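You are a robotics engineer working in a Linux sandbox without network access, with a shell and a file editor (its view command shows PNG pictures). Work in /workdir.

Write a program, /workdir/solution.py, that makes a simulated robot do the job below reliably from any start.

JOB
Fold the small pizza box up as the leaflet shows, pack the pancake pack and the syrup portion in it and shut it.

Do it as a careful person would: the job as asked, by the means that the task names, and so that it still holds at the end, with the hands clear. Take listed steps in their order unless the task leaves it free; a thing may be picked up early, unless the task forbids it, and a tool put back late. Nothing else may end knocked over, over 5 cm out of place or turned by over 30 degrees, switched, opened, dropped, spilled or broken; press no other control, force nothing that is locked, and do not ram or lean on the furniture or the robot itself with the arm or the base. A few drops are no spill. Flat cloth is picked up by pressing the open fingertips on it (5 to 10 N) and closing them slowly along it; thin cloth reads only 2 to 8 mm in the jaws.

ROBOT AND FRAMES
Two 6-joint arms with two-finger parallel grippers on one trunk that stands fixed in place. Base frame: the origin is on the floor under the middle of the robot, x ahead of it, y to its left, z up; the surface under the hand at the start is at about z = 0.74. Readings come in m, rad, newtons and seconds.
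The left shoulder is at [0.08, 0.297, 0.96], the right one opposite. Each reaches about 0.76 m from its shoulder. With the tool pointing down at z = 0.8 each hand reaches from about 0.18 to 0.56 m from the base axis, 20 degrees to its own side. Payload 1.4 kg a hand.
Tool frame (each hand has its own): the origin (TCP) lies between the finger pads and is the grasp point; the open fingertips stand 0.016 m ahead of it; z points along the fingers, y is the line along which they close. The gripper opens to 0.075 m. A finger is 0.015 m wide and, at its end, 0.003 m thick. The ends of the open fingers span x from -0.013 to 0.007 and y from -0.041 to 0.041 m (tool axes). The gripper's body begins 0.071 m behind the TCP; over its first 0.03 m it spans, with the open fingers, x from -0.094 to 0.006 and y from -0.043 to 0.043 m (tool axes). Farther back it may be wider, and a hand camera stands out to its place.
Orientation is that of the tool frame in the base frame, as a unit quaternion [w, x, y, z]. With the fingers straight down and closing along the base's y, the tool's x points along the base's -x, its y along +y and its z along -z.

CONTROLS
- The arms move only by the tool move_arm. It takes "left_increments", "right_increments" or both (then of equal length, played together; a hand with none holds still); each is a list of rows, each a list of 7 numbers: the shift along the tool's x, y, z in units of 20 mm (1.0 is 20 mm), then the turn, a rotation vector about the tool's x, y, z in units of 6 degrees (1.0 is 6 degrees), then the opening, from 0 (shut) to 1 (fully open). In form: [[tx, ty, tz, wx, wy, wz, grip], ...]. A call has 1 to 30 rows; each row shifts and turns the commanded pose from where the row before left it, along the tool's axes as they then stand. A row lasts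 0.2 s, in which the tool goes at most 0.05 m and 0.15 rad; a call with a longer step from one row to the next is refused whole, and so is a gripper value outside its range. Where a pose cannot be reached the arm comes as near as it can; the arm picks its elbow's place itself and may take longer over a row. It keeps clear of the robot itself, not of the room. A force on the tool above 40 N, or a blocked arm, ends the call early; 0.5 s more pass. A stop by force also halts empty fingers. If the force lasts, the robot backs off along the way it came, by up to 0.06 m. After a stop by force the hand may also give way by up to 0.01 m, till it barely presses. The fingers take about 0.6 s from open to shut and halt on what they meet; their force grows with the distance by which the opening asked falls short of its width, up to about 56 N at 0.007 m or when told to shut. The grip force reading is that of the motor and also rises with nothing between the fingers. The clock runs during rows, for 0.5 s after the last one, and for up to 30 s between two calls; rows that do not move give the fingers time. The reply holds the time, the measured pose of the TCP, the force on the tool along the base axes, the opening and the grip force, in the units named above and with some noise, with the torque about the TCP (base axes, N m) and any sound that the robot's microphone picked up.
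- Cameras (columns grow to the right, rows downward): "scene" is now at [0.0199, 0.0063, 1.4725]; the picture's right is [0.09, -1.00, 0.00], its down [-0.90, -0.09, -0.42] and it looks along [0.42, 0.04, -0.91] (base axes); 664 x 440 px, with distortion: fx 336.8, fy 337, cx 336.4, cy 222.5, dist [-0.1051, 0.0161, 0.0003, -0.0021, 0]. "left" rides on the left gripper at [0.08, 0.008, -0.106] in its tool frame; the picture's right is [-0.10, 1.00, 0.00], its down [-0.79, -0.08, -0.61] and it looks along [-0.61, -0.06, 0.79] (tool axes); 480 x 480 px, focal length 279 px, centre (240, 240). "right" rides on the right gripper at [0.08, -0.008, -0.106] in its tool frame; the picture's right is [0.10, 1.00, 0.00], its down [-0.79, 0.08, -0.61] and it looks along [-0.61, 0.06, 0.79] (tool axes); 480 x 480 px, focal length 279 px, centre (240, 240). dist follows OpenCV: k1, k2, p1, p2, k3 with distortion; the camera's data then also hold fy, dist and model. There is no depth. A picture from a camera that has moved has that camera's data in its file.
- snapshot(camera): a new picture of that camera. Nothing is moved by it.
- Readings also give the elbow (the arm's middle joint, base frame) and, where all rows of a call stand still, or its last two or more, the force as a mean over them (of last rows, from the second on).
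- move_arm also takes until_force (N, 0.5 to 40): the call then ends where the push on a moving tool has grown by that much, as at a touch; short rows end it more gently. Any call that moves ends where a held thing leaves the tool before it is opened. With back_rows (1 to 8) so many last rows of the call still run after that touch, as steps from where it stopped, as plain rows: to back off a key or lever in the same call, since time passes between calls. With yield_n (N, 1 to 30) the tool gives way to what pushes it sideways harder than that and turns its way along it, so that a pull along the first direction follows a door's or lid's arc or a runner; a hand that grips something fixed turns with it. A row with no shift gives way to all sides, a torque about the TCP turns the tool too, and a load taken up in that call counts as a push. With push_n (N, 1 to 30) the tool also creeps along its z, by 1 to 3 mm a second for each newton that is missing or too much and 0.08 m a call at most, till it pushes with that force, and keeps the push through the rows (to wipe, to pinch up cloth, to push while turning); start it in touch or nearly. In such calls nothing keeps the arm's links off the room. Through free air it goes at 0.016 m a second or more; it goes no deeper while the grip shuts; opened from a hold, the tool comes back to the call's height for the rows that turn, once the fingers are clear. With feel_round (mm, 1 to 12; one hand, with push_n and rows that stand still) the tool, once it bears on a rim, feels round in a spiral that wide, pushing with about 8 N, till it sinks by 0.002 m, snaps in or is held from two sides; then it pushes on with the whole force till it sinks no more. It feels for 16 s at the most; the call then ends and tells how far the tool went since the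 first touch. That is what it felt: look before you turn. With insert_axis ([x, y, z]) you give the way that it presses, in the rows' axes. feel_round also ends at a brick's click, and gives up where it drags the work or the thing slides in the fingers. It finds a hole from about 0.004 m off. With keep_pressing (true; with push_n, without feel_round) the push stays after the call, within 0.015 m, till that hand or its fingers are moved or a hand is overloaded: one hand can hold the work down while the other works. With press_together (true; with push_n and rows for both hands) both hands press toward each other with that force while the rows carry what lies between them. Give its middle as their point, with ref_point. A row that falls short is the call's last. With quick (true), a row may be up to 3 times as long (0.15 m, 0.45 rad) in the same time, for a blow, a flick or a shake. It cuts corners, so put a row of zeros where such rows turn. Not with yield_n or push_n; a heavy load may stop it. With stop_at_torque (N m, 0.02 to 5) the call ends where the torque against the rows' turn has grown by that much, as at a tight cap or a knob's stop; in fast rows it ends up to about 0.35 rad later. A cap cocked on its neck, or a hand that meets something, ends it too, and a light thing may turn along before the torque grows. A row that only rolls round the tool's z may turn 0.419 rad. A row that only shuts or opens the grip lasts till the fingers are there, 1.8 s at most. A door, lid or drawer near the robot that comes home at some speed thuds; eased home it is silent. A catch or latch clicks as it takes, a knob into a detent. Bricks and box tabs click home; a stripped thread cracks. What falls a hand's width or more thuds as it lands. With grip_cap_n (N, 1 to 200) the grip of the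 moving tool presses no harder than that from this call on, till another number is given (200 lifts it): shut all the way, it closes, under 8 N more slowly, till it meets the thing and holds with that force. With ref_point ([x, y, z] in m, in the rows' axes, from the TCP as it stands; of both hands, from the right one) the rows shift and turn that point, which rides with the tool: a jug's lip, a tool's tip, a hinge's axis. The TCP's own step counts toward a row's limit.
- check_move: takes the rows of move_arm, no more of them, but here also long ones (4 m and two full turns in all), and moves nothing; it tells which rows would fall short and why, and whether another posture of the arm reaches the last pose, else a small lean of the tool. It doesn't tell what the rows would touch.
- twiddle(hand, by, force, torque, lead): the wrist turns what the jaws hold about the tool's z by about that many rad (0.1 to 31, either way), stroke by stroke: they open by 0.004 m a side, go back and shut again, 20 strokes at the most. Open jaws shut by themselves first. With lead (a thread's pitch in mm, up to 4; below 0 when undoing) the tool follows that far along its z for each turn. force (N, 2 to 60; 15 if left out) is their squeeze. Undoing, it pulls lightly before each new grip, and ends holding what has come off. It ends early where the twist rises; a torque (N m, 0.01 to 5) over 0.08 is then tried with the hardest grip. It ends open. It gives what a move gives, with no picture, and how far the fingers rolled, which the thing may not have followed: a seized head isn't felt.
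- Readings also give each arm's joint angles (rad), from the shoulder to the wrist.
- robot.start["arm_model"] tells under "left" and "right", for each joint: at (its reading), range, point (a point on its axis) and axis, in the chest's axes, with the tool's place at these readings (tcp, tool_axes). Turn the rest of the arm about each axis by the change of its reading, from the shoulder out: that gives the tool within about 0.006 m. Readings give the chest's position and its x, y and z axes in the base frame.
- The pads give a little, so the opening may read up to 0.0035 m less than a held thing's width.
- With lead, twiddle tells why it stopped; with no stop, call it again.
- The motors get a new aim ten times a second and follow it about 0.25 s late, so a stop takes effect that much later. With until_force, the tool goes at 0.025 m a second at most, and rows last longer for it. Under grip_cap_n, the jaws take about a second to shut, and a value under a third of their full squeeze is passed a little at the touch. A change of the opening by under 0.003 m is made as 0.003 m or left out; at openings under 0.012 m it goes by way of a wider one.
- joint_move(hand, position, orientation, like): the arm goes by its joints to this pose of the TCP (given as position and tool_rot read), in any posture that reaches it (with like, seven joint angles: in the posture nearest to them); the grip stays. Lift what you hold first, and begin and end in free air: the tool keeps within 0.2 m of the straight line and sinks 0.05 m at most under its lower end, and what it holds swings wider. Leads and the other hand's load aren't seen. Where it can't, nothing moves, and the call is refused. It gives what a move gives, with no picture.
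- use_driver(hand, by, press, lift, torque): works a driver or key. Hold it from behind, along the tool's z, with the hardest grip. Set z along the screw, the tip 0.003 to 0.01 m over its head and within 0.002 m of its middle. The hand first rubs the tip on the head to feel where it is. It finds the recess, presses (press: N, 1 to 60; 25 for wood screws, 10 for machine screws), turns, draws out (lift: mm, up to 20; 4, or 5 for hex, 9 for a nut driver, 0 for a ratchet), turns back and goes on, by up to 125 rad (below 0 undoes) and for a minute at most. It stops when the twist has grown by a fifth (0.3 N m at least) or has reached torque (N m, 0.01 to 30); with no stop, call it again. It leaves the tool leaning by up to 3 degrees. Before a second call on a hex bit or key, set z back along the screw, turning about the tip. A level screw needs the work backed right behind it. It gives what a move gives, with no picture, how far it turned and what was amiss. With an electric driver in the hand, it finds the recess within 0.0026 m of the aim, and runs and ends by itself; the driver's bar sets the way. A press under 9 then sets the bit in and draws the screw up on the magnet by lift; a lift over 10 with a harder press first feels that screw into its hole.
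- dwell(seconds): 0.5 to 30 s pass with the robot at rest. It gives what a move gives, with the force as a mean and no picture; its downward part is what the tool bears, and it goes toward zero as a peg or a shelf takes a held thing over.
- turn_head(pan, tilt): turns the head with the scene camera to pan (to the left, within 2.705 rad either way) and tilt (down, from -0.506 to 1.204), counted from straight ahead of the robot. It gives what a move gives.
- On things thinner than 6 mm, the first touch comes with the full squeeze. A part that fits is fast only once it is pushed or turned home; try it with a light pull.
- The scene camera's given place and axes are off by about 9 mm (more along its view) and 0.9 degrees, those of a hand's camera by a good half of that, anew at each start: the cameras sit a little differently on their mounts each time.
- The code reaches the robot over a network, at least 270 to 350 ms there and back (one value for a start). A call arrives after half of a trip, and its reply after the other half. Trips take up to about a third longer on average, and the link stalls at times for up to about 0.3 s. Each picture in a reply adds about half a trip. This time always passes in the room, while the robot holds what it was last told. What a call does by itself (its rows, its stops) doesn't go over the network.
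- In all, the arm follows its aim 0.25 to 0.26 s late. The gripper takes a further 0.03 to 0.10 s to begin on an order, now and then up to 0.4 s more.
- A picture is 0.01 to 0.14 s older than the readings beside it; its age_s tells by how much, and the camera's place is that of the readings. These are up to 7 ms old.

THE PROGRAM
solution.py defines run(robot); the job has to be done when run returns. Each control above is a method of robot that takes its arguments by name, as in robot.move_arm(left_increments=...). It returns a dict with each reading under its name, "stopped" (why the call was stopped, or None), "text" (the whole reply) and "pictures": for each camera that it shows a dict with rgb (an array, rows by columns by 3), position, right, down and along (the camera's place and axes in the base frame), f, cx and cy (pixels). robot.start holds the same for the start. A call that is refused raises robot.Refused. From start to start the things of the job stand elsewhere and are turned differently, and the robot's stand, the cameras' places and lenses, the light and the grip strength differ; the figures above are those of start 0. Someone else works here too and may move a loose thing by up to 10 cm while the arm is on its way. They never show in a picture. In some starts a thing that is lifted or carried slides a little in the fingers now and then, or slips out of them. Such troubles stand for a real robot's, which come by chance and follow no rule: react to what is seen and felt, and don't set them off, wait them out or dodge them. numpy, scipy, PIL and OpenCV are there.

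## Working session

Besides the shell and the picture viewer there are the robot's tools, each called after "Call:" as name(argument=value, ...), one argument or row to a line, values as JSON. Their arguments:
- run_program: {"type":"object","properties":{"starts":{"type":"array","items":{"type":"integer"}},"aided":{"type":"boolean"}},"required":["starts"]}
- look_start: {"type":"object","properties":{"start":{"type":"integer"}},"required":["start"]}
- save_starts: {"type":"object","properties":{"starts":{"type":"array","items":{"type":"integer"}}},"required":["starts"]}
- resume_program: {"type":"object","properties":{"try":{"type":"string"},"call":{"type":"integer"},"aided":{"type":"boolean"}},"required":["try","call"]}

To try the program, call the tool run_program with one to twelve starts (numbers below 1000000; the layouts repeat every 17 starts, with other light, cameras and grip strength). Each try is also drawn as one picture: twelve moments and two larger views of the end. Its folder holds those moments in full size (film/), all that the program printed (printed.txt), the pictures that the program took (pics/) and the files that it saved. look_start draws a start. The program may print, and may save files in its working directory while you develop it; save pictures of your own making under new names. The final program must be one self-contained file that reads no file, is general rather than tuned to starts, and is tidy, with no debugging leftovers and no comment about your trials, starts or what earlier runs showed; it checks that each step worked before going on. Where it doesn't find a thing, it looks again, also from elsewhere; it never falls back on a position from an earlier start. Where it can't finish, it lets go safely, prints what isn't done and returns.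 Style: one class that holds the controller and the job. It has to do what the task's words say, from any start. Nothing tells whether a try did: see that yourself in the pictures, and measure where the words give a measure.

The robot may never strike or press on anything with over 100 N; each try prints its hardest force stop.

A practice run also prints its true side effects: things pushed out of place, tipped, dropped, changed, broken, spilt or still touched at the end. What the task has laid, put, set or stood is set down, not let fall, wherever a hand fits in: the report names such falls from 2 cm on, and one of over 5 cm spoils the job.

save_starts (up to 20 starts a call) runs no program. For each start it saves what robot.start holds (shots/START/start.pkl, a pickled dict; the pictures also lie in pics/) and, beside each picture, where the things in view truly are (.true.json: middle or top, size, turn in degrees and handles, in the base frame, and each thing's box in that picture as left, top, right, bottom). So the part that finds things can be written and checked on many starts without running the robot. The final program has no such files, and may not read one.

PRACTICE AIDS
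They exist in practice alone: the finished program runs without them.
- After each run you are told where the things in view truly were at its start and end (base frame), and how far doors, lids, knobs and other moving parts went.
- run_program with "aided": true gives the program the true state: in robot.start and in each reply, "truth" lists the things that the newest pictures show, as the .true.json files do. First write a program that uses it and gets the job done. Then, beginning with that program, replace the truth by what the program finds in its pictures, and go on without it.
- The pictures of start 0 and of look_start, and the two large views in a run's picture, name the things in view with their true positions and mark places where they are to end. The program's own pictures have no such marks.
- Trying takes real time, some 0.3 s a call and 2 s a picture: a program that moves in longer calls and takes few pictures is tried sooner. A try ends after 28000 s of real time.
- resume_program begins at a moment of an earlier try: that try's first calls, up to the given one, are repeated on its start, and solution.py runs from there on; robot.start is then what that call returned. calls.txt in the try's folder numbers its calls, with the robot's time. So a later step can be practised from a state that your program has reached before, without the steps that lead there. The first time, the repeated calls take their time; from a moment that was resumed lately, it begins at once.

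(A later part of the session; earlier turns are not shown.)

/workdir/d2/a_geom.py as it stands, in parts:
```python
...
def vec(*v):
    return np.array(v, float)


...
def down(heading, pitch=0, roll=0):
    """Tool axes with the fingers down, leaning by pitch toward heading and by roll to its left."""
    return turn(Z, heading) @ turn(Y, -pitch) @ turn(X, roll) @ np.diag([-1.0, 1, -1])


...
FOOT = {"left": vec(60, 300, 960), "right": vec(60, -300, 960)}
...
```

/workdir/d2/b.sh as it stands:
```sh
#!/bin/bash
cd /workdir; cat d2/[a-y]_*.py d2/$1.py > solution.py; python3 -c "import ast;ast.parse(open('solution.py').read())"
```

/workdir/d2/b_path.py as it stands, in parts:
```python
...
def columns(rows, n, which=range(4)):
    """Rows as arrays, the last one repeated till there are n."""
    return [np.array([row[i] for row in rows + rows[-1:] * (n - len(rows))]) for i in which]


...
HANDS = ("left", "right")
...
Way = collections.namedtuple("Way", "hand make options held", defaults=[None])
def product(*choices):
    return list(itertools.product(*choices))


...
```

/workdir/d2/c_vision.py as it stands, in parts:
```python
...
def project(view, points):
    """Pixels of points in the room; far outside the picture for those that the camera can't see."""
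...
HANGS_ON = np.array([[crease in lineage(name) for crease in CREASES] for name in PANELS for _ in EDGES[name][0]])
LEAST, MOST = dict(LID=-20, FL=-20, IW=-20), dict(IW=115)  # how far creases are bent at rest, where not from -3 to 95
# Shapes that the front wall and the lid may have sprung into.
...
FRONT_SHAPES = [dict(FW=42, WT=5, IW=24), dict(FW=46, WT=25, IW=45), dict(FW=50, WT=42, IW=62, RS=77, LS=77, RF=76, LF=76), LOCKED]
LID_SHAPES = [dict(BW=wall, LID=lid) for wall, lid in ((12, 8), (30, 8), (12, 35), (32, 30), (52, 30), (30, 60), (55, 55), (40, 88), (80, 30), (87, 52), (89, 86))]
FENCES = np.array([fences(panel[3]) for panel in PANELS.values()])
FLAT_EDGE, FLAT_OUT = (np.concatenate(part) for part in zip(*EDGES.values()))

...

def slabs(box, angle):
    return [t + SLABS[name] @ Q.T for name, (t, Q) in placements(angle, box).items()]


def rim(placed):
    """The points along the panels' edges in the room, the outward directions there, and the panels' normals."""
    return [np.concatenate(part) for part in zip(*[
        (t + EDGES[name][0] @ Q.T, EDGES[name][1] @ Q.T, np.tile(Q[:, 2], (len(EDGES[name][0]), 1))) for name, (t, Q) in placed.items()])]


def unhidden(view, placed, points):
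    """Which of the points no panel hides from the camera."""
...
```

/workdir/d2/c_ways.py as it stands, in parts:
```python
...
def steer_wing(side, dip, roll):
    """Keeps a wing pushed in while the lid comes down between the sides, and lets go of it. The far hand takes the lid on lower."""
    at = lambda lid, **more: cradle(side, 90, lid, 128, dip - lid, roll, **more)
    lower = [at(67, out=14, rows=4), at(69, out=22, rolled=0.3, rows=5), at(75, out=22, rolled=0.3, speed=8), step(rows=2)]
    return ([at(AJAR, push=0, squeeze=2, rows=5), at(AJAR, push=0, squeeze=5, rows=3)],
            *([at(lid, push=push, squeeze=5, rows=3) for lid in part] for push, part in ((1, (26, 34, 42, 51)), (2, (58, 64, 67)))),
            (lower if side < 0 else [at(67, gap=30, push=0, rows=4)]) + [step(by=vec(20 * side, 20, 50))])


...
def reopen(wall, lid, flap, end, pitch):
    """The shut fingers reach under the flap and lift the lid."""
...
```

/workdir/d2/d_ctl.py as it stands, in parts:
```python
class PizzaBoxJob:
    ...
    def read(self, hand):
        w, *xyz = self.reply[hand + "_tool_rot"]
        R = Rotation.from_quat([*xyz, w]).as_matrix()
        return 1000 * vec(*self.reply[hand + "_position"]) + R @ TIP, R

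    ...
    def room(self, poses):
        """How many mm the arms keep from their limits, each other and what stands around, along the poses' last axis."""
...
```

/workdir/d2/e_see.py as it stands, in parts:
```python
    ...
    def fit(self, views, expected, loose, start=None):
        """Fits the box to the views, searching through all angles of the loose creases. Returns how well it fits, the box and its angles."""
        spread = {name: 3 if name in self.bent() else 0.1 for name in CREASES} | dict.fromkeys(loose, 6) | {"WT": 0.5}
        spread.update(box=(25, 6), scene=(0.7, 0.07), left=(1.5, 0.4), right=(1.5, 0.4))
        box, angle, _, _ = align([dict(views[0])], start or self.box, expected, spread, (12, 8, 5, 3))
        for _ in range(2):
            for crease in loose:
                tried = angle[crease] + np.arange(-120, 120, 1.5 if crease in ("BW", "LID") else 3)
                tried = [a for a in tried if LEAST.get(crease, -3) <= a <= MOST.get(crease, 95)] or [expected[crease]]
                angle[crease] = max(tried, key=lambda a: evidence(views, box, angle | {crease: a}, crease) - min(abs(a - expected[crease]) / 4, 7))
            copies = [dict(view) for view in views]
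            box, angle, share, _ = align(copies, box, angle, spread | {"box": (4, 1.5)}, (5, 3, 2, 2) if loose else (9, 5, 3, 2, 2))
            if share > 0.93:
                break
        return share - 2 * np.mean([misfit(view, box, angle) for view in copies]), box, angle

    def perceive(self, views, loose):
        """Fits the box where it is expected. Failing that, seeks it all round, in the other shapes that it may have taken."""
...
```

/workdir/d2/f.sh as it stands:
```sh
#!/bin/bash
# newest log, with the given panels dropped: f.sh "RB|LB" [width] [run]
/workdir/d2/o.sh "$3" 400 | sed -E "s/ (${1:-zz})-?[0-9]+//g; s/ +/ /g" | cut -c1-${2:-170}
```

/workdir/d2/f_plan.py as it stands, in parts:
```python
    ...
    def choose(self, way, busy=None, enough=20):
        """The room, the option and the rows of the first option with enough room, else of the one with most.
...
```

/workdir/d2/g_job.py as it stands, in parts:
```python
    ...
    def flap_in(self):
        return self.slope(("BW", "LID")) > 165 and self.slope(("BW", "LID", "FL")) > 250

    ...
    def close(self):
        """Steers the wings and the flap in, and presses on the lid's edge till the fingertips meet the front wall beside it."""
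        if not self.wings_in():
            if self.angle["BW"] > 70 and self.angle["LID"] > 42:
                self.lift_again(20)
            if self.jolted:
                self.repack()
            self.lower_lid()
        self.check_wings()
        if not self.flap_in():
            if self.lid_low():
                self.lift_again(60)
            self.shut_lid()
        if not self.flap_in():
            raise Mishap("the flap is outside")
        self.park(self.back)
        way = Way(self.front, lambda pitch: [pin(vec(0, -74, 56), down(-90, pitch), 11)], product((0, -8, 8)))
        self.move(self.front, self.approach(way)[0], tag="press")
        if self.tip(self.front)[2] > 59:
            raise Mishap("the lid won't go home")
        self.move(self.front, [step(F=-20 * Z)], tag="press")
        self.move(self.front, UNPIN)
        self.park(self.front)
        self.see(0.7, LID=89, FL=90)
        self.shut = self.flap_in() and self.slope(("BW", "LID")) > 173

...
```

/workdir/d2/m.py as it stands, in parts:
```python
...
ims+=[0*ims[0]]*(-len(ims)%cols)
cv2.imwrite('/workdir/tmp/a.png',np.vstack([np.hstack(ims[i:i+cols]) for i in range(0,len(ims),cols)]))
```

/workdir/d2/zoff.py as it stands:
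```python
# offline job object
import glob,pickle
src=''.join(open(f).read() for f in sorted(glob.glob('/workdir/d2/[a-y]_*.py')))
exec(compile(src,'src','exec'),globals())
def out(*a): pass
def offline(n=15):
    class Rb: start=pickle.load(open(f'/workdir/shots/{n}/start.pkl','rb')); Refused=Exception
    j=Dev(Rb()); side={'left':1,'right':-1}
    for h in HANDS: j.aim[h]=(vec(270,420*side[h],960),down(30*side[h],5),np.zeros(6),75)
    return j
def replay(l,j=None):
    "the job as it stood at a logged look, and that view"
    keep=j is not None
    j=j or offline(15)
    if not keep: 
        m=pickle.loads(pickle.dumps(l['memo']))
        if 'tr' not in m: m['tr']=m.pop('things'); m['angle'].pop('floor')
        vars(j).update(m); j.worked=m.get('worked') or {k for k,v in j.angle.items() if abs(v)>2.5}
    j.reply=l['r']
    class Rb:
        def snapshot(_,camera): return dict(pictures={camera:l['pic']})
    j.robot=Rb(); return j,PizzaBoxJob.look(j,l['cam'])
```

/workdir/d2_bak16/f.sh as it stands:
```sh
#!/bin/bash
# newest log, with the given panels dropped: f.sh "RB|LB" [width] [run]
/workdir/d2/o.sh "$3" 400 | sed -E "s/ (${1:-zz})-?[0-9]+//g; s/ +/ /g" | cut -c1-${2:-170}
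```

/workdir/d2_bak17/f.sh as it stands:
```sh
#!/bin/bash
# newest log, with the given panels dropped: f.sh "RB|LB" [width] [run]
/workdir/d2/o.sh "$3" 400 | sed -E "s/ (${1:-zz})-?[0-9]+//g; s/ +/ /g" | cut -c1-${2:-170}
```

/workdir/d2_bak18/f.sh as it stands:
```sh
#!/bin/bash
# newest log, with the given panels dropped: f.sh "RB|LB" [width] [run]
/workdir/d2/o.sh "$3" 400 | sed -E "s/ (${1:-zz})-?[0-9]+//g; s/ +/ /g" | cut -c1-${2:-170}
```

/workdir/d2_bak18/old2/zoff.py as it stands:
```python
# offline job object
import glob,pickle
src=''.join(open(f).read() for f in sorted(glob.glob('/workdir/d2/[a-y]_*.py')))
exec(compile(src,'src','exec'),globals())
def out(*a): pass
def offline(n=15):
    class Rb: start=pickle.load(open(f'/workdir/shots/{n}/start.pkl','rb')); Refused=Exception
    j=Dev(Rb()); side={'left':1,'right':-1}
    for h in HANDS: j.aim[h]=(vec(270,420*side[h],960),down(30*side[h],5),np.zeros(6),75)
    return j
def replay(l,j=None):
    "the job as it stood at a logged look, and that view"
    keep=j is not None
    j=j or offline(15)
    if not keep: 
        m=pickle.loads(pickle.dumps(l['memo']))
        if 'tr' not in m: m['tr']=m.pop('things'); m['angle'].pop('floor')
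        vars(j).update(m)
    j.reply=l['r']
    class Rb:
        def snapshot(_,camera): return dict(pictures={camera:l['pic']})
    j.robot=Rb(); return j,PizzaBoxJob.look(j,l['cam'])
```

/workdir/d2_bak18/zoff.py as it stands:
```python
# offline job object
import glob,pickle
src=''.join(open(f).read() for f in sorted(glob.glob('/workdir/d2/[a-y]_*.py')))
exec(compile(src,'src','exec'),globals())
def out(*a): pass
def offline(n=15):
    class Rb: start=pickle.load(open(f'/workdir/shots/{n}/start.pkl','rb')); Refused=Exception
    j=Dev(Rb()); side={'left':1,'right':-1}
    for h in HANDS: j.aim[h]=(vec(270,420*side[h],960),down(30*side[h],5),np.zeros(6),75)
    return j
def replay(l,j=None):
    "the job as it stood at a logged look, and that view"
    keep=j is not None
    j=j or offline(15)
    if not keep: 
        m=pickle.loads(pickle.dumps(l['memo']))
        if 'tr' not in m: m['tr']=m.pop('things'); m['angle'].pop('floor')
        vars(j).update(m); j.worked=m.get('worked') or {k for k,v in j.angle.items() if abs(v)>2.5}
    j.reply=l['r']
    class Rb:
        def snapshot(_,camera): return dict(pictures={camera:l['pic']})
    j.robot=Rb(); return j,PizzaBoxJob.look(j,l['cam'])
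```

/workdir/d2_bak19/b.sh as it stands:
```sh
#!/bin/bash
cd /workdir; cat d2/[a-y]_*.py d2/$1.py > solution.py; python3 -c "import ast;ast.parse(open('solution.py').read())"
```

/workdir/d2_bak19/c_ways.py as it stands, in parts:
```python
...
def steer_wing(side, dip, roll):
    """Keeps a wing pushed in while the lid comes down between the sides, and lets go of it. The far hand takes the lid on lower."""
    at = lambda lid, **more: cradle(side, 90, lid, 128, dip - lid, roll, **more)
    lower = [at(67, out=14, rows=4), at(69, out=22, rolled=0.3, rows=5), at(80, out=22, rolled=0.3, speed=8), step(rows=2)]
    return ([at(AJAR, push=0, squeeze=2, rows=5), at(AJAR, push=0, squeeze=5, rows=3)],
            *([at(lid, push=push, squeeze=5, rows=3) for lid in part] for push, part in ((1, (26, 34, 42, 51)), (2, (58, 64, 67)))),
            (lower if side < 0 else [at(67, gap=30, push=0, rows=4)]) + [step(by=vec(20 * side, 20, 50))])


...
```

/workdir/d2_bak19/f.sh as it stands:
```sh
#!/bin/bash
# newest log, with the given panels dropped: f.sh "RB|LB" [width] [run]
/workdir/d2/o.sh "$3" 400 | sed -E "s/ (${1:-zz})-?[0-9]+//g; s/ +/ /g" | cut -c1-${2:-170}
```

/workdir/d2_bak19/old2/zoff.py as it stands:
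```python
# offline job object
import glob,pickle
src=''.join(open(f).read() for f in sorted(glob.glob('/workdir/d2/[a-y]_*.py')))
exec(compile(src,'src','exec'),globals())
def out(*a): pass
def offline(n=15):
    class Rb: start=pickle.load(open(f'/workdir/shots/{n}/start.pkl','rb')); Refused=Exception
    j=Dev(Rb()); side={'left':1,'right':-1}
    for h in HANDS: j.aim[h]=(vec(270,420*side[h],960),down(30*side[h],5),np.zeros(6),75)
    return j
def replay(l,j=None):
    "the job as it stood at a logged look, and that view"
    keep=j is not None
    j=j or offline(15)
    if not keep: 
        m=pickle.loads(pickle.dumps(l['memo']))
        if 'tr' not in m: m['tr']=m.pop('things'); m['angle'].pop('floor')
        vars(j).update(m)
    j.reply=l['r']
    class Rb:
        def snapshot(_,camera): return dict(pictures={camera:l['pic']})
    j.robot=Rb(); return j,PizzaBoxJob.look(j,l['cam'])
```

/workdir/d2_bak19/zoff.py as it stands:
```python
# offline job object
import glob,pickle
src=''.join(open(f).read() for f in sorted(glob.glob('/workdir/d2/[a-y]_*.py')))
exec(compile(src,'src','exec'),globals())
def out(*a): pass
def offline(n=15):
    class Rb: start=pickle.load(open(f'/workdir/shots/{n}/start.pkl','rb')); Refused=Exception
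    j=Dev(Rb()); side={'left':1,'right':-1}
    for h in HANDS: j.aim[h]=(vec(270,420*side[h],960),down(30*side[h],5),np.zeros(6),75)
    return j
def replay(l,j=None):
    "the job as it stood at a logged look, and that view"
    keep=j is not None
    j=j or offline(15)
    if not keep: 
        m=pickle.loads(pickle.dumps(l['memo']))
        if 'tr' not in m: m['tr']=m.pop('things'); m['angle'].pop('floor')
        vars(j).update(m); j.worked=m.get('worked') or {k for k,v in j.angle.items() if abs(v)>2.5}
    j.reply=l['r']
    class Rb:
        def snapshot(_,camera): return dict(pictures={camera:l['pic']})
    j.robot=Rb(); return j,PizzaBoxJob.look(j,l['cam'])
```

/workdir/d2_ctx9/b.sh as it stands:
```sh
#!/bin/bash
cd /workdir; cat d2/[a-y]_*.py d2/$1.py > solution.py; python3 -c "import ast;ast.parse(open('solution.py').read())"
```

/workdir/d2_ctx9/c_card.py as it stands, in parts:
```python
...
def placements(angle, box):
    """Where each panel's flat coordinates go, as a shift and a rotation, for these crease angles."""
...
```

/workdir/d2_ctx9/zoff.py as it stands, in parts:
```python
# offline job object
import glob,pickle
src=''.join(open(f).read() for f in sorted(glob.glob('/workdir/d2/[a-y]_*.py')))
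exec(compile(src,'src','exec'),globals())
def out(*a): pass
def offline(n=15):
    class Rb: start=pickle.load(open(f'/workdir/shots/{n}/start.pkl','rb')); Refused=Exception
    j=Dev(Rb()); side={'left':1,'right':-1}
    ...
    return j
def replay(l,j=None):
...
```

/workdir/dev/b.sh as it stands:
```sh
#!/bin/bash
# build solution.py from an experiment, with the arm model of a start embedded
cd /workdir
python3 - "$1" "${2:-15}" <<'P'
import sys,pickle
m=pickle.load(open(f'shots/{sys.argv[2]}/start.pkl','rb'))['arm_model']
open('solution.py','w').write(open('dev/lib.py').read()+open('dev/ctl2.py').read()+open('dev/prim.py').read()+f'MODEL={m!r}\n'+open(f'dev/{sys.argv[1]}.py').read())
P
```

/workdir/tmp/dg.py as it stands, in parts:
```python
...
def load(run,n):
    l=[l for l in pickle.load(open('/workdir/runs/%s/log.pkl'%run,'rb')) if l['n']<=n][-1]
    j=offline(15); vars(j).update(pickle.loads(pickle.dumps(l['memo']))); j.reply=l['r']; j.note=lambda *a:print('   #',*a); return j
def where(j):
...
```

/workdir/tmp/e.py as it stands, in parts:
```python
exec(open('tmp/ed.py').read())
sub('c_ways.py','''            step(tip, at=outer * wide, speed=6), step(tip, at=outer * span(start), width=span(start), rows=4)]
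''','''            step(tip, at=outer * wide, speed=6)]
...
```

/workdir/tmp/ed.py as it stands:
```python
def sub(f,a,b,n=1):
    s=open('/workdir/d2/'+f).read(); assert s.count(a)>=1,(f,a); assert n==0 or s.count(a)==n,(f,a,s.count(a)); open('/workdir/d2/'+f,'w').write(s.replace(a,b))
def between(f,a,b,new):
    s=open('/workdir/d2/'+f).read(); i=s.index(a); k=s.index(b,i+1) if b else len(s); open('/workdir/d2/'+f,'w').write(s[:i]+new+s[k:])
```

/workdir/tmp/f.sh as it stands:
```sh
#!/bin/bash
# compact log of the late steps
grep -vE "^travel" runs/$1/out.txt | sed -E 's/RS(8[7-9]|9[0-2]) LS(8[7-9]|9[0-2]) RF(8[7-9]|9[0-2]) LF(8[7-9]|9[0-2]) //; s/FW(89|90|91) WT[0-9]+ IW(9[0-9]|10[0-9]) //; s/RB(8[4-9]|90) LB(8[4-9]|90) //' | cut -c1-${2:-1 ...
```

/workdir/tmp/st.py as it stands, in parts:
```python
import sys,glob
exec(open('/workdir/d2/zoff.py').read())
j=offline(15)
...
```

Call:
resume_program(
  try="131_start31",
  call=247,
  aided=true,
)

```text
start 31: the program ran to its end; ended at 1327 s after 300 calls; force stops 0; side effects: none; picture: runs/132_start31/film.png
truly, at the start (base frame, m): small pizza box middle [0.474, 0.093, 0.741], turned 173.0 degrees; pancake pack middle [0.472, 0.487, 0.751], turned -125.0 degrees; small pizza box inside top [0.474, 0.091, 0.743], turned 173.0 degrees; syrup portion middle [0.507, -0.298, 0.749], turned 35.0 degrees; small pizza box right front ear middle [0.382, 0.218, 0.741], turned to -0.0 degrees (shut 90.0, open 0.0); small pizza box right side middle [0.368, 0.106, 0.741], turned to -0.0 degrees (shut 90.0, open 0.0); small pizza box front wall middle [0.488, 0.204, 0.741], turned to -0.0 degrees (shut 90.0, open 0.0); small pizza box wall top middle [0.492, 0.233, 0.741], turned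 to -0.0 degrees (shut 90.0, open 0.0); small pizza box inner wall middle [0.496, 0.261, 0.741], turned to -0.0 degrees (shut 90.0, open 0.0); small pizza box right back ear middle [0.354, -0.004, 0.741], turned to 0.0 degrees (shut 90.0, open 0.0); small pizza box back wall middle [0.46, -0.019, 0.741], turned to -0.0 degrees (shut 90.0, open 0.0); small pizza box left front ear middle [0.594, 0.191, 0.741], turned to -0.0 degrees (shut 90.0, open 0.0); small pizza box lid flap middle [0.433, -0.226, 0.741], turned to 0.0 degrees (shut 90.0, open 0.0); small pizza box left side middle [0.58, 0.079, 0.741], turned to -0.0 degrees (shut 90.0, open 0.0); small pizza box right lid wing middle [0.35, -0.116, 0.741], turned to 0.0 degrees (shut 90.0, open 0.0); small pizza box left back ear middle [0.566, -0.032, 0.741], turned to 0.0 degrees (shut 90.0, open 0.0)
truly, at the end (base frame, m): small pizza box wall top middle [0.493, 0.203, 0.793], turned to 84.7 degrees (shut 90.0, open 0.0); small pizza box front wall middle [0.494, 0.206, 0.767], turned to 89.5 degrees (shut 90.0, open 0.0); small pizza box right side middle [0.403, 0.13, 0.767], turned to 91.4 degrees (shut 90.0, open 0.0)
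truly, parts that move: small pizza box right front ear turns from 90 (shut) to 0 (open) degrees: -0 at the start, -4.1 to 94 on the way, 89.6 at the end; small pizza box right side turns from 90 (shut) to 0 (open) degrees: -0 at the start, -0 to 138.4 on the way, 91.4 at the end; small pizza box front wall turns from 90 (shut) to 0 (open) degrees: -0 at the start, -1 to 90.5 on the way, 89.5 at the end; small pizza box wall top turns from 90 (shut) to 0 (open) degrees: -0 at the start, -0.2 to 84.7 on the way, 84.7 at the end; small pizza box inner wall turns from 90 (shut) to 0 (open) degrees: -0 at the start, -0 to 113.8 on the way, 95.8 at the end; small pizza box right back ear turns from 90 (shut) to 0 (open) degrees: 0 at the start, -4.1 to 145 on the way, 89.5 at the end; small pizza box back wall turns from 90 (shut) to 0 (open) degrees: -0 at the start, -1.4 to 90.5 on the way, 90 at the end; small pizza box left front ear turns from 90 (shut) to 0 (open) degrees: -0 at the start, -3.3 to 113.6 on the way, 89.6 at the end
shutting the lid: the lid has caught
shutting the lid: the lid has caught
shutting the lid: there is no room
```

```bash
cd /workdir; tmp/f.sh 132_start31 190 | sed -n '1,/== keeping/p;/== packing the pan/,$p' | sed -E 's/box\[[0-9 -]+\] y-?[0-9]+ //'
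```

```text
  # place -111 -> 18 cost 2 [-4 -1  2]
slide[249] l[46 -78 31] e[-3 -1 4] F[1 0 -4] w9/22 | t1 z0.743 RB67 LB58 FW90 WT66 IW114  
  # place 3 -> 20 cost 2 [ 1 -2 -4]
slide[253] l[57 -80 30] e[0 2 2] F[-1 0 -2] w9/22 | t1 z0.743 RB67 LB58 FW90 WT66 IW114  
   see[255] t1 z0.743 RB67 LB58 FW90 WT66 IW114 sh0.97 ERR  d[0 0] y1.5
seat[262] r[-44 -79 53] e[-4 4 -2] F[2 2 -7] | t1 z0.743 RB67 LB58 FW90 WT66 IW114  
seat[263] r[-43 -77 49] e[-3 6 -6] F[0 1 -24] | t1 z0.743 RB67 LB58 FW90 WT67 IW113  
nip[264] l[47 -82 22] e[-4 -1 10] F[-2 -1 -2] w14/10 | RB67 LB58  
ease[265] l[47 -82 22] e[-4 -1 10] F[-1 0 -3] w14/10 | RB67 LB58  
nip[266] l[46 -82 22] e[-4 -1 10] F[-2 1 -5] w12/21 | RB67 LB58  
ease[267] l[47 -82 20] e[-4 -1 8] F[-1 0 -1] w14/1 | RB67 LB58  
nip[268] l[47 -82 19] e[-4 -1 7] F[-1 0 -1] w10/36 | RB67 LB58  
ease[269] l[48 -82 18] e[-3 -1 6] F[0 0 0] w14/0 | RB67 LB58  
seat[273] r[-43 -82 53] e[-3 4 -2] F[1 1 -8] | t1 z0.742 RB67 LB58 FW90 WT68 IW112  
seat[274] r[-43 -80 49] e[-3 5 -6] F[-1 0 -24] | t1 z0.743 RB67 LB58 FW90 WT68 IW112  
nip[275] l[47 -82 15] e[-2 0 3] F[0 0 -1] w10/14 | RB67 LB58  
ease[276] l[46 -83 15] e[-2 -1 3] F[0 0 0] w15/0 | RB67 LB58  
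nip[277] l[46 -83 15] e[-2 -1 3] F[-1 1 0] w10/23 | RB67 LB58  
ease[278] l[46 -83 15] e[-2 -1 3] F[0 -1 0] w15/0 | RB67 LB58  
nip[279] l[46 -83 15] e[-2 -1 3] F[0 0 0] w9/36 | t1 z0.743 RB67 LB58  
ease[280] l[46 -84 15] e[-2 -2 3] F[1 0 -1] w15/0 | RB67 LB58 [('heard', 'click, click')] 
  # clicked True
   see[285] RB67 LB58 sh0.95 
  # == keeping the back ears in 285
  # == packing the pancake pack 381
  # found pan [37 -403 0] sT0.83 sB0.11 err3
take[389] l[35 -404 9] e[-2 -1 3] F[0 0 0] w52/4 | BW26 LID-2 RW66 LW70 FL57  
carry[390] l[38 -402 86] e[1 1 -5] F[-1 0 1] w52/5 | BW26 LID-2 RW66 LW70 FL57  
   see[394] BW26 LID-2 RW66 LW70 FL57 sh0.99 ERR  pan411
carry[395] l[29 10 14] e[-1 -1 5] F[0 2 -5] w52/5 | BW26 LID-2 RW66 LW70 FL57  
leave[396] l[30 10 104] e[0 -1 0] F[-3 2 1] w62/0 | BW26 LID-2 RW66 LW70 FL57  
  # inbox pan [33 8 0] sT0.26 sB0.54 lT0.19 lB0.79 err1
  # == packing the syrup portion 398
  # place -6 -> 11 cost 0 [-1  0  0]
drag[403] r[79 11 35] e[-3 1 2] F[0 1 0] w2/50 | BW26 LID-2 RW66 LW70 FL57  
slide[404] r[78 12 34] e[-4 2 1] F[2 1 -4] w2/50 | BW26 LID-2 RW66 LW70 FL57  
   see[407] BW26 LID-2 RW66 LW69 FL57 sh0.99 
  # found syr [-169 345 0] sT0.82 sB0.23 err3
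take[413] r[-171 346 7] e[-2 1 1] F[0 -1 0] w47/6 | BW26 LID-2 RW66 LW69 FL57  
carry[414] r[-167 347 88] e[2 3 -3] F[0 0 1] w47/6 | BW26 LID-2 RW66 LW69 FL57  
   see[417] BW26 LID-2 RW66 LW69 FL57 sh0.99 ERR  syr362
carry[418] r[-42 10 10] e[0 4 1] F[0 1 -5] w47/6 | BW26 LID-2 RW66 LW69 FL57  
leave[419] r[-43 9 99] e[-1 3 -5] F[3 4 0] w58/0 | BW26 LID-2 RW66 LW69 FL57  
  # inbox syr [-39 9 0] sT0.32 sB0.43 rT0.28 rB0.80 err2
  # == shutting the lid 421
take[426] l[-3 -83 33] e[-3 0 3] F[1 1 0] w9/30 | BW26 LID-2 RW66 LW69 FL57  
  # choose -7
rise[433] r[-62 35 172] e[-2 0 1] F[-3 -1 1] w75/0 | BW89 LID19 RW66 LW69 FL57  
   see[437] BW89 LID19 RW66 LW69 FL57 sh0.99 
near[442] l[67 39 173] e[-1 0 1] F[-1 2 0] w75/0 | BW89 LID19 RW66 LW69 FL57  
wings[443] r[-34 37 172] e[-1 3 2] F[5 0 0] w75/0 l[48 43 175] e[-6 3 3] F[-4 0 0] w52/2 | BW88 LID20 RW118 LW117 FL57  
wings[444] r[-27 -24 130] e[7 -2 8] F[7 1 -2] w75/0 l[43 -20 135] e[-11 -3 8] F[-2 -1 0] w52/2 | BW90 LID44 RW117 LW120 FL57  
wings[445] r[-22 -38 94] e[11 -1 4] F[1 -1 -1] w75/0 l[50 -41 99] e[-4 -7 3] F[-5 0 -1] w51/0 | BW90 LID62 RW110 LW120 FL57  
wings[446] r[-75 -13 129] e[5 5 -6] F[0 0 1] w75/0 l[81 -18 138] e[-1 0 0] F[0 0 0] w75/0 | BW86 LID52 RW85 LW104 FL57  
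   see[449] BW86 LID52 RW85 LW102 FL57 sh0.93 ERR LW-16 MOVED36
stop[454] r[-3 98 30] e[-3 3 2] F[-1 -2 -1] w75/0 | BW84 LID50 RW84 LW84 FL57  
lip[459] l[-3 -34 167] e[-3 0 7] F[4 -1 -1] w75/0 | BW83 LID52 RW85 LW84 FL57  
shut[460] r[-4 86 35] e[-4 -7 7] F[0 -5 0] w75/0 l[-1 -45 59] e[-1 0 1] F[1 4 -1] w60/1 | BW88 LID86 RW88 LW84 FL111  
shut[461] r[-2 94 30] e[-2 1 2] F[1 0 0] w75/0 l[-1 -51 64] e[-1 5 4] F[0 0 -4] w75/0 | BW87 LID86 RW88 LW84 FL94  
shut[462] r[-2 134 87] e[-2 1 -1] F[0 0 1] w75/0 l[0 -56 108] e[0 0 -3] F[-2 0 1] w75/0 | BW87 LID86 RW88 LW84 FL91  
   see[465] BW87 LID86 RW88 LW84 FL91 sh0.90 ERR BW-10 LID+9 MOVED15
   see[469] BW87 LID86 RW88 LW88 FL91 sh0.95 ERR BW-10 LID+12
press[470] l[-3 -78 55] e[-3 -4 -1] F[-1 0 -9] | BW88 LID92 RW88 LW88 FL88  
press[471] l[-2 -78 54] e[-2 -4 -2] F[0 0 -18] | BW88 LID92 RW88 LW88 FL86  
   see[474] BW88 LID92 RW88 LW88 FL86 sh0.97 ERR LID+7 FL-41
  # place 10 -> 14 cost 1 [ 0 -1  1]
   see[477] BW88 LID92 RW88 LW88 FL86 sh1.00 ERR BW-11 LID+10 FL-41
drag[478] r[76 6 51] e[-7 -4 19] F[0 0 -5] w2/50 | BW88 LID94 RW88 LW88 FL86  
slide[479] r[78 7 51] e[-4 -3 3] F[0 2 -5] w2/51 | BW88 LID94 RW88 LW88 FL86  
   see[482] BW88 LID94 RW88 LW88 FL86 sh0.99 ERR BW-11 LID+8 FL-41
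  # choose 4
  # route 7 16
   see[488] BW88 LID94 RW88 LW88 FL86 sh0.66 ERR BW-11 LID+8 FL-43
  tight {'l joints': 1}
reopen[489] l[2 -103 150] e[2 1 -3] F[-1 -1 0] | BW88 LID94 RW88 LW88 FL86  
   see[491] BW88 LID94 RW88 LW88 FL86 sh0.94 ERR  MOVED18
stop[496] r[-2 98 31] e[-2 3 3] F[-1 -1 -1] w75/0 | BW88 LID94 RW88 LW88 FL86  
  # route 7 13
  tight {'l joints': 1}
   see[500] BW88 LID94 RW88 LW88 FL86 sh0.97 ERR LID+5 FL-20
lip[501] l[-2 -71 97] e[-2 -1 4] F[0 0 -1] w75/0 | BW88 LID94 RW88 LW88 FL86  
shut[502] r[-6 69 45] e[-6 -24 17] F[0 -1 1] w75/0 r[-5 2 2] l[4 -24 63] e[4 22 5] F[-1 0 -1] w60/0 r[3 -1 -2] | BW88 LID94 RW88 LW88 FL86  
  # MISHAP the lid has caught
   see[507] BW90 LID92 RW88 LW88 FL88 sh0.99 ERR FL-23 MOVED27
   see[510] BW90 LID92 RW88 LW88 FL88 sh0.99 ERR FL-44
  # choose -9
   see[513] BW90 LID92 RW88 LW88 FL88 sh0.97 ERR LID+6 FL-47
  tight {'l table': -11}
reopen[514] l[0 -131 129] e[0 -1 4] F[-1 0 0] | BW90 LID92 RW88 LW88 FL88  
   see[516] BW90 LID92 RW88 LW88 FL88 sh1.00 
stop[521] r[-2 96 31] e[-2 1 3] F[-1 -1 0] w75/0 | BW90 LID92 RW88 LW88 FL88  
   see[525] BW90 LID92 RW88 LW88 FL88 sh0.99 ERR FL-27
lip[526] l[-3 -72 98] e[-3 -2 4] F[0 0 0] w74/0 | BW90 LID92 RW88 LW88 FL88  
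shut[527] r[-4 70 42] e[-4 -23 14] F[0 -2 1] w75/0 r[-5 2 2] l[4 -25 63] e[4 21 5] F[0 0 -2] w60/0 r[3 -1 -2] | BW90 LID93 RW88 LW88 FL88  
  # MISHAP the lid has caught
   see[532] BW90 LID92 RW88 LW88 FL88 sh1.00 ERR FL-27 MOVED30
   see[536] BW90 LID92 RW88 LW88 FL88 sh0.99 ERR FL-15
   see[539] BW90 LID92 RW88 LW88 FL88 sh0.98 ERR FL-15
press[540] l[0 -78 54] e[0 -4 -2] F[-2 0 -11] | BW90 LID92 RW88 LW88 FL88  
press[541] l[1 -79 54] e[1 -5 -2] F[-2 0 -20] | BW90 LID92 RW88 LW88 FL87  
   see[544] BW90 LID92 RW88 LW88 FL86 sh0.99 ERR FL-43
  # choose -14
  # MISHAP there is no room
   see[546] BW90 LID92 RW88 LW88 FL86 sh0.99 ERR FL-10
UNFINISHED shutting the lid failed again and again
END robot 1320 s, real 871 s, cpu 119 s, calls 546
```

```bash
cd /workdir; cat > tmp/ov.py <<'E'
# ov.py run n1,n2 : overlay of the seen state on the views of those sees
import sys
exec(open('/workdir/d2/zoff.py').read())
L=pickle.load(open('/workdir/runs/%s/log.pkl'%sys.argv[1],'rb')); tiles=[]
for n in map(int,sys.argv[2].split(',')):
    k=[i for i,l in enumerate(L) if l.get('seen') and l['n']==n][-1]; m=L[k]['memo']; i=k-1
    while L[i].get('cam'):
        j,v=replay(L[i]); im=np.ascontiguousarray(v['rgb'][...,::-1]); S=5 if v['name']=='scene' else 1.2
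        px=project(v,np.concatenate(slabs(m['box'],m['angle']))); c=project(v,m['box'][0][None])[0] if v['name']=='scene' else vec(240,240)
        M=np.float32([[S,0,288-S*c[0]],[0,S,288-S*c[1]]]); im=cv2.warpAffine(im,M,(576,576),flags=cv2.INTER_CUBIC)
        pts=rim(placements(m['angle'],m['box']))[0]; ok=unhidden(v,placements(m['angle'],m['box']),pts)
        for p in project(v,pts[ok])@M[:,:2].T+M[:,2]:
            if abs(p).max()<3000: cv2.circle(im,tuple(map(int,p)),1,(255,255,0),-1)
        cv2.putText(im,'%d %s BW%d LID%d FL%d'%(n,v['name'],*[m['angle'][a] for a in('BW','LID','FL')]),(4,16),0,.55,(0,255,255),1); tiles.append(im)
        if L[i]['cam']=='scene': break
        i-=1
while len(tiles)%3: tiles.append(0*tiles[0])
cv2.imwrite('/workdir/tmp/a.png',np.vstack([np.hstack(tiles[i:i+3]) for i in range(0,len(tiles),3)]))
E
python3 tmp/ov.py 132_start31 469,474,477,544
```

```text
(no output)
```

View /workdir/tmp/a.png

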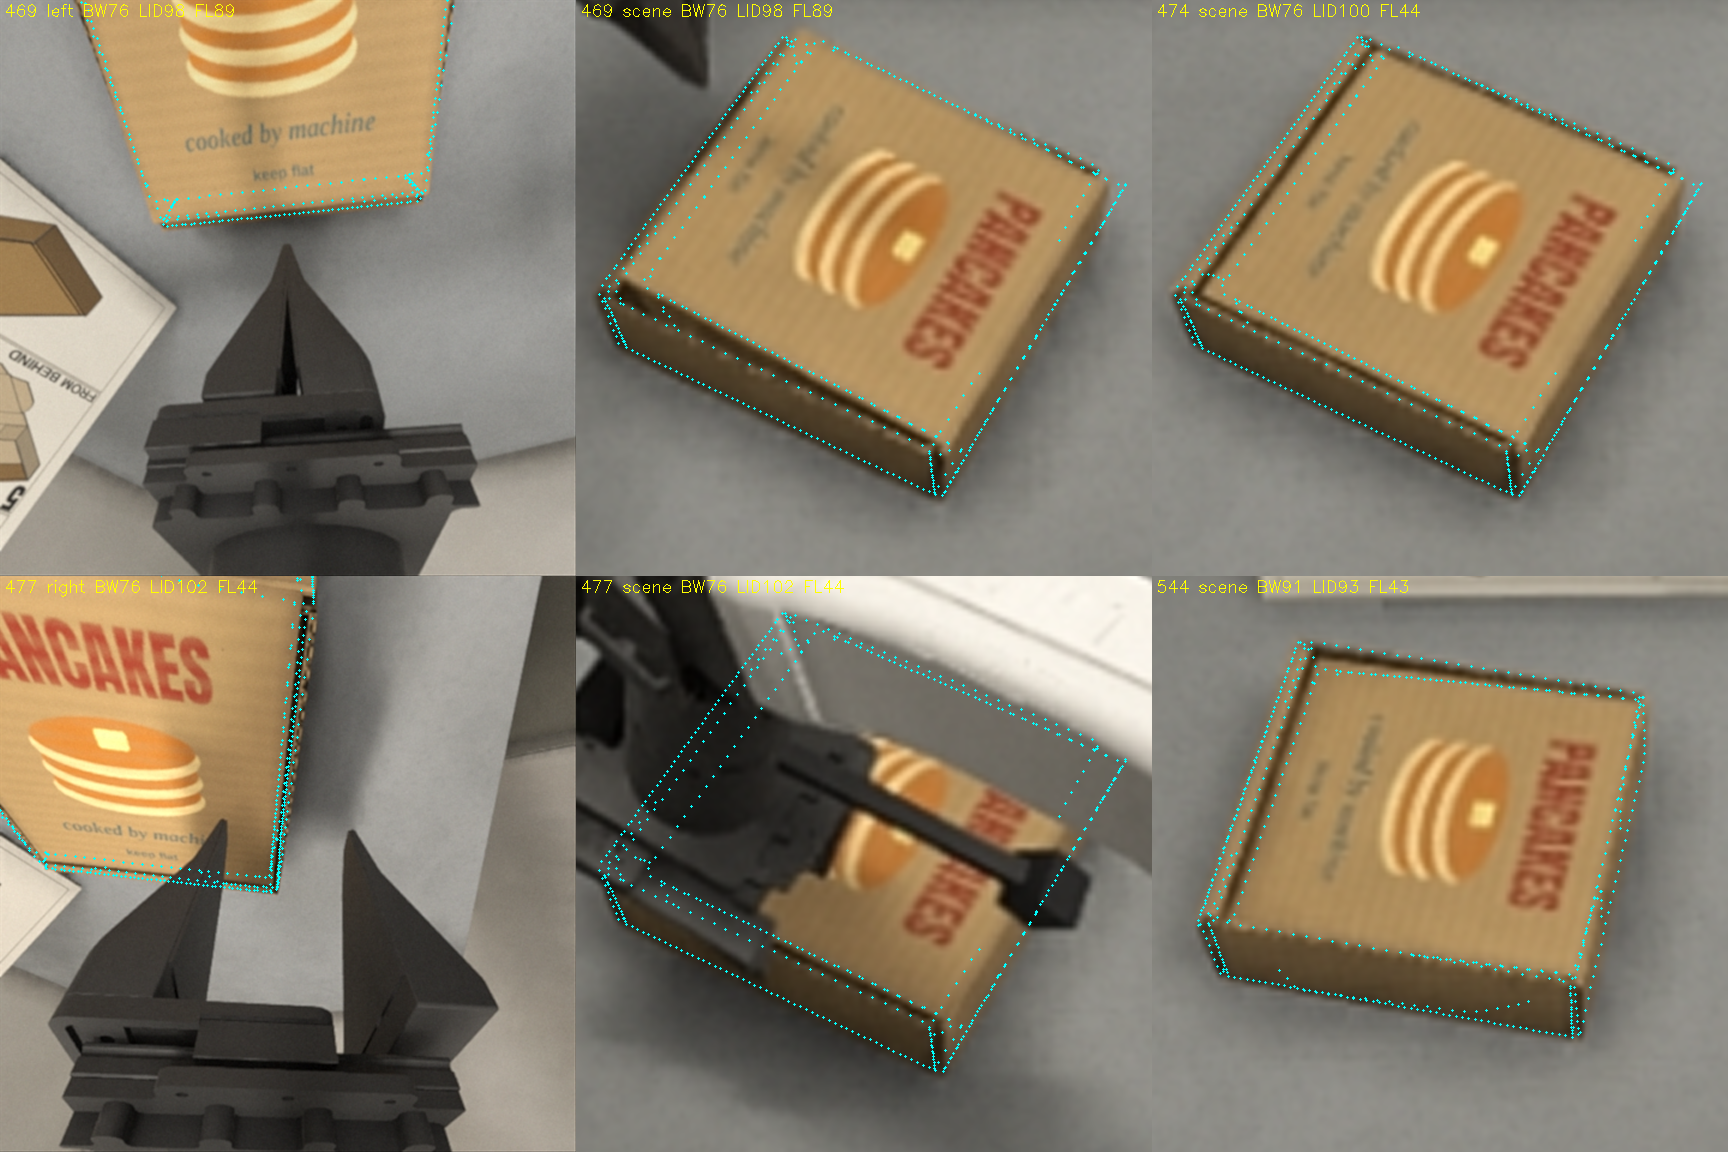

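```bash
cd /workdir; python3 - <<'E'
exec(open('tmp/ed.py').read())
sub('c_ways.py','at(75, out=22, rolled=0.3, speed=8)','at(80, out=22, rolled=0.3, speed=8)')
sub('c_vision.py','''def slabs(box, angle):''','''def possible(crease, angle):
    """Whether a crease can rest at its angle. The flap can't pass through the front wall."""
    slope = angle["BW"] + angle["LID"]
    through = crease == "FL" and np.interp(slope, (160, 173, 177), (258, 233, 211)) < slope + angle["FL"] < 258
    return LEAST.get(crease, -3) <= angle[crease] <= MOST.get(crease, 95) and not through


def settled(angle):
    """A lid that is nearly shut holds the back wall upright, which hardly shows from above."""
    slope = angle["BW"] + angle["LID"]
    return angle | dict(BW=89, LID=slope - 89) if slope > 163 else angle


def slabs(box, angle):''')
sub('e_see.py','''        for _ in range(2):
            for crease in loose:
                tried''','''        for _ in range(2):
            angle = settled(angle)
            for crease in loose:
                tried''')
sub('e_see.py','''if LEAST.get(crease, -3) <= a <= MOST.get(crease, 95)] or''','''if possible(crease, angle | {crease: a})] or''')
sub('e_see.py','''for view in copies]), box, angle''','''for view in copies]), box, settled(angle)''')
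E
cat > tmp/rs.py <<'E'
# replay the late sees of runs offline
import sys,glob
exec(open('/workdir/d2/zoff.py').read())
for d in sys.argv[1:]:
    L=pickle.load(open('/workdir/runs/%s/log.pkl'%d,'rb')); o=d+':'
    first=[l['n'] for l in L if l.get('tag')=='wings']
    if not first: continue
    for k,l in enumerate(L):
        if not l.get('seen') or l['n']<first[0]: continue
        i=k-1
        while L[i]['cam']!='scene': i-=1
        j,v=replay(L[i]); views=[v]+[replay(x,j)[1] for x in L[i+1:k]]
        T=l['memo']['T']; guess=dict(l['memo']['guess'])
        if T['BW']+T['LID']<160 or not guess: continue
        if 'FL' not in guess and 'RW' not in guess: guess['FL']=90
        if j.slope(('BW','LID'))>163: j.angle=settled(j.angle)
        j.angle.update(guess)
        q,box,a=j.perceive(views,list(guess)); j.angle=a
        ok=j.flap_in()==(T['BW']+T['LID']+T['FL']>255)
        o+=' [%d %s%.2f %d/%d/%d~%d/%d/%d]'%(l['n'],'' if ok else 'WRONG ',q,a['BW'],a['LID'],a['FL'],T['BW'],T['LID'],T['FL'])
    print(o,flush=True)
E
export OMP_NUM_THREADS=1; (python3 tmp/rs.py 132_start31 131_start{19,20,21,23,24} 126_start{0,1,12} > tmp/o1.txt 2>&1 &  python3 tmp/rs.py 131_start{25,26,28,31} 126_start{13,14,15,16,3,5,7} > tmp/o2.txt 2>&1; wait); cat tmp/o1.txt tmp/o2.txt
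```

```text
132_start31: [465 0.95 89/84/89~87/86/91] [474 0.97 89/96/90~87/92/86] [482 0.99 89/89/89~88/94/85] [491 0.94 89/96/72~88/94/85] [507 0.99 89/91/82~89/92/87] [510 0.98 89/96/76~89/92/87] [516 1.00 89/90/84~89/92/87] [532 0.99 89/96/76~90/91/88] [536 0.98 89/96/78~90/91/88] [544 0.99 89/96/86~90/92/86] [546 0.99 89/96/77~90/92/86]
131_start19: [483 0.96 89/78/56~90/76/56] [499 1.00 89/86/44~89/85/44] [502 0.96 89/87/40~89/85/44] [524 1.00 89/89/89~87/90/89] [533 0.99 89/89/90~88/92/86]
131_start20: [472 1.00 89/96/89~87/90/88] [479 0.98 89/95/89~87/92/85]
131_start21: [416 1.00 89/88/89~87/89/89] [425 0.98 89/89/90~88/91/88]
131_start23: [556 0.98 89/78/61~90/76/62] [572 0.93 89/84/58~90/83/56] [575 WRONG 0.97 89/85/84~90/83/56] [584 WRONG 0.73 89/96/89~89/87/24]
131_start24: [489 0.96 89/75/51~90/74/50] [525 0.93 89/97/89~87/87/90] [535 0.99 89/96/89~87/92/86]
126_start0: [442 0.98 89/87/80~87/88/90] [451 0.98 89/89/89~88/91/86]
126_start1: [499 1.00 89/86/89~90/85/93] [509 0.99 89/88/90~90/89/88]
126_start12: [444 0.99 89/89/89~87/90/89] [454 0.98 89/88/89~87/90/88]
131_start25: [424 0.99 89/78/61~90/76/61] [440 0.99 89/85/48~89/84/48] [443 1.00 89/87/47~89/84/48] [465 0.93 89/78/89~86/80/91] [474 0.98 89/89/89~87/92/86]
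131_start26: [413 0.96 89/77/62~90/75/62] [429 WRONG 0.81 89/86/85~89/85/46] [432 0.96 89/87/45~89/85/46] [454 1.00 89/85/89~87/86/90] [463 0.96 89/89/90~87/92/86]
131_start28: [420 0.92 89/77/57~90/75/56] [436 1.00 89/76/58~89/75/57] [439 0.98 89/77/60~89/75/57] [461 1.00 89/87/80~87/88/90] [470 0.99 89/96/89~88/91/87]
131_start31: [632 0.99 89/85/89~87/86/91] [641 0.97 89/88/90~87/92/86]
126_start13: [436 0.99 89/84/83~90/83/94] [446 0.99 89/88/90~89/89/90]
126_start14:
126_start15: [621 1.00 89/89/89~88/89/90] [630 0.99 89/96/89~88/91/87]
126_start16: [514 0.98 89/95/90~87/89/89] [523 0.99 89/95/89~87/91/87]
126_start5: [430 1.00 89/96/77~88/89/90] [439 0.99 89/96/89~89/91/87]
126_start7: [633 0.99 89/81/89~86/83/92] [643 1.00 89/96/89~88/91/88]
```

```bash
cd /workdir; python3 - <<'E'
exec(open('tmp/ed.py').read())
sub('c_vision.py','np.interp(slope, (160, 173, 177), (258, 233, 211))','np.interp(slope, (163, 176, 180), (258, 231, 205))')
sub('c_vision.py','dict(IW=115)  #','dict(IW=115, LID=91)  #')
sub('c_vision.py','''(80, 30), (87, 52), (89, 86))]
''','''(80, 30), (87, 52), (89, 86))]
LID_SHAPES += [dict(BW=89, LID=lid, FL=flap) for lid, flap in ((80, 58), (85, 44), (88, 20))]
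''')
E
export OMP_NUM_THREADS=1; (python3 tmp/rs.py 132_start31 131_start{19,20,21,23,24} 126_start{0,1,12} > tmp/o1.txt 2>&1 &  python3 tmp/rs.py 131_start{25,26,28,31} 126_start{13,14,15,16,3,5,7} > tmp/o2.txt 2>&1; wait); cat tmp/o1.txt tmp/o2.txt
```

```text
132_start31: [465 0.99 89/84/89~87/86/91] [474 0.98 89/88/90~87/92/86] [482 0.99 89/89/89~88/94/85] [491 0.94 89/91/86~88/94/85] [507 0.99 89/90/83~89/92/87] [510 0.99 89/90/84~89/92/87] [516 1.00 89/90/84~89/92/87] [532 1.00 89/90/82~90/91/88] [536 0.99 89/90/86~90/91/88] [544 0.99 89/90/89~90/92/86] [546 0.99 89/90/85~90/92/86]
131_start19: [483 0.96 89/78/56~90/76/56] [499 1.00 89/86/43~89/85/44] [502 1.00 89/87/42~89/85/44] [524 1.00 89/89/89~87/90/89] [533 0.99 89/89/90~88/92/86]
131_start20: [472 1.00 89/89/89~87/90/88] [479 0.98 89/89/90~87/92/85]
131_start21: [416 1.00 89/88/89~87/89/89] [425 0.98 89/89/90~88/91/88]
131_start23: [556 0.98 89/78/61~90/76/62] [572 0.97 89/84/57~90/83/56] [575 1.00 89/86/57~90/83/56] [584 0.95 89/88/23~89/87/24]
131_start24: [489 0.96 89/75/50~90/74/50] [525 1.00 89/86/81~87/87/90] [535 0.99 89/89/90~87/92/86]
126_start0: [442 0.98 89/87/80~87/88/90] [451 0.98 89/89/89~88/91/86]
126_start1: [499 1.00 89/86/89~90/85/93] [509 0.99 89/88/90~90/89/88]
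126_start12: [444 0.99 89/89/89~87/90/89] [454 0.98 89/88/89~87/90/88]
131_start25: [424 0.99 89/78/61~90/76/61] [440 0.99 89/85/48~89/84/48] [443 1.00 89/87/48~89/84/48] [465 0.93 89/78/89~86/80/91] [474 0.98 89/89/89~87/92/86]
131_start26: [413 0.96 89/77/62~90/75/62] [429 1.00 89/86/46~89/85/46] [432 1.00 89/88/46~89/85/46] [454 1.00 89/85/89~87/86/90] [463 0.96 89/89/90~87/92/86]
131_start28: [420 0.92 89/77/58~90/75/56] [436 1.00 89/76/58~89/75/57] [439 0.95 89/77/54~89/75/57] [461 1.00 89/87/80~87/88/90] [470 0.99 89/88/89~88/91/87]
131_start31: [632 0.99 89/85/89~87/86/91] [641 0.97 89/88/90~87/92/86]
126_start13: [436 0.99 89/84/83~90/83/94] [446 0.99 89/88/90~89/89/90]
126_start14:
126_start15: [621 1.00 89/89/89~88/89/90] [630 0.99 89/88/90~88/91/87]
126_start16: [514 1.00 89/88/80~87/89/89] [523 0.99 89/89/89~87/91/87]
126_start5: [430 1.00 89/89/79~88/89/90] [439 0.98 89/89/90~89/91/87]
126_start7: [633 0.99 89/81/89~86/83/92] [643 0.99 89/89/86~88/91/88]
```

```bash
cd /workdir; cat > tmp/t1.py <<'E'
exec(open('/workdir/tmp/dg.py').read())
import glob
for d in sorted(glob.glob('runs/131_*')+glob.glob('runs/126_*')):
    L=pickle.load(open(d+'/log.pkl','rb')); w=[l['n'] for l in L if l.get('tag')=='wings']
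    if not w: continue
    n=[l['n'] for l in L if l.get('seen') and l['n']>w[0]][0]; j=load(d[5:],n); o=d[5:]+' '+where(j)
    for h in HANDS: j.aim[h]=(vec(270,420*np.sign(FOOT[h][1]),960),down(30*np.sign(FOOT[h][1]),5),np.zeros(6),75)
    for lid,fl,end in ((77,58,60),(85,44,60),(70,60,20)):
        way=Way(j.front,lambda pitch:reopen(89,lid,fl,end,pitch),product((15,30,0)))
        m,opt,rows=j.choose(way); r=j.room({way.hand:columns(rows,0)}); o+=' | %d %s %s'%(m,opt,{k[1][:5]:int(v) for k,v in r.items() if v<15})
    print(o)
E
python3 tmp/t1.py
```

```text
126_start0 (404,50,160) | 39 (30,) {} | 20 (30,) {} | 58 (30,) {}
126_start1 (333,121,166) | 43 (15,) {} | 24 (15,) {} | 56 (15,) {}
126_start12 (347,148,179) | 43 (15,) {} | 24 (15,) {} | 51 (15,) {}
126_start13 (355,136,165) | 43 (15,) {} | 24 (15,) {} | 55 (15,) {}
126_start14 (389,86,166) | 43 (15,) {} | 24 (15,) {} | 64 (15,) {}
126_start15 (418,42,152) | 39 (30,) {} | 20 (30,) {} | 24 (15,) {}
126_start16 (439,17,161) | 43 (15,) {} | 24 (15,) {} | 62 (15,) {}
126_start5 (429,32,155) | 39 (30,) {} | 20 (30,) {} | 58 (30,) {}
126_start7 (390,117,171) | 43 (15,) {} | 24 (15,) {} | 56 (15,) {}
131_start19 (375,101,167) | 43 (15,) {} | 24 (15,) {} | 65 (15,) {}
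131_start20 (418,92,166) | 43 (15,) {} | 24 (15,) {} | 65 (15,) {}
131_start21 (410,57,156) | 23 (15,) {} | 20 (30,) {} | 32 (15,) {}
131_start23 (460,42,152) | 39 (30,) {} | 20 (30,) {} | 53 (30,) {}
131_start24 (362,125,169) | 43 (15,) {} | 24 (15,) {} | 56 (15,) {}
131_start25 (400,79,171) | 43 (15,) {} | 24 (15,) {} | 65 (15,) {}
131_start26 (425,100,162) | 27 (15,) {} | 21 (15,) {} | 36 (15,) {}
131_start28 (376,101,169) | 43 (15,) {} | 24 (15,) {} | 61 (15,) {}
131_start31 (388,99,164) | 30 (15,) {} | 24 (15,) {} | 40 (15,) {}
```

```bash
cd /workdir; sed -i 's/self.see(0.7, LID=89, FL=90)/self.see(0.8, LID=89, FL=90)/' d2/g_job.py; d2/b.sh e1
```

```text
(no output)
```

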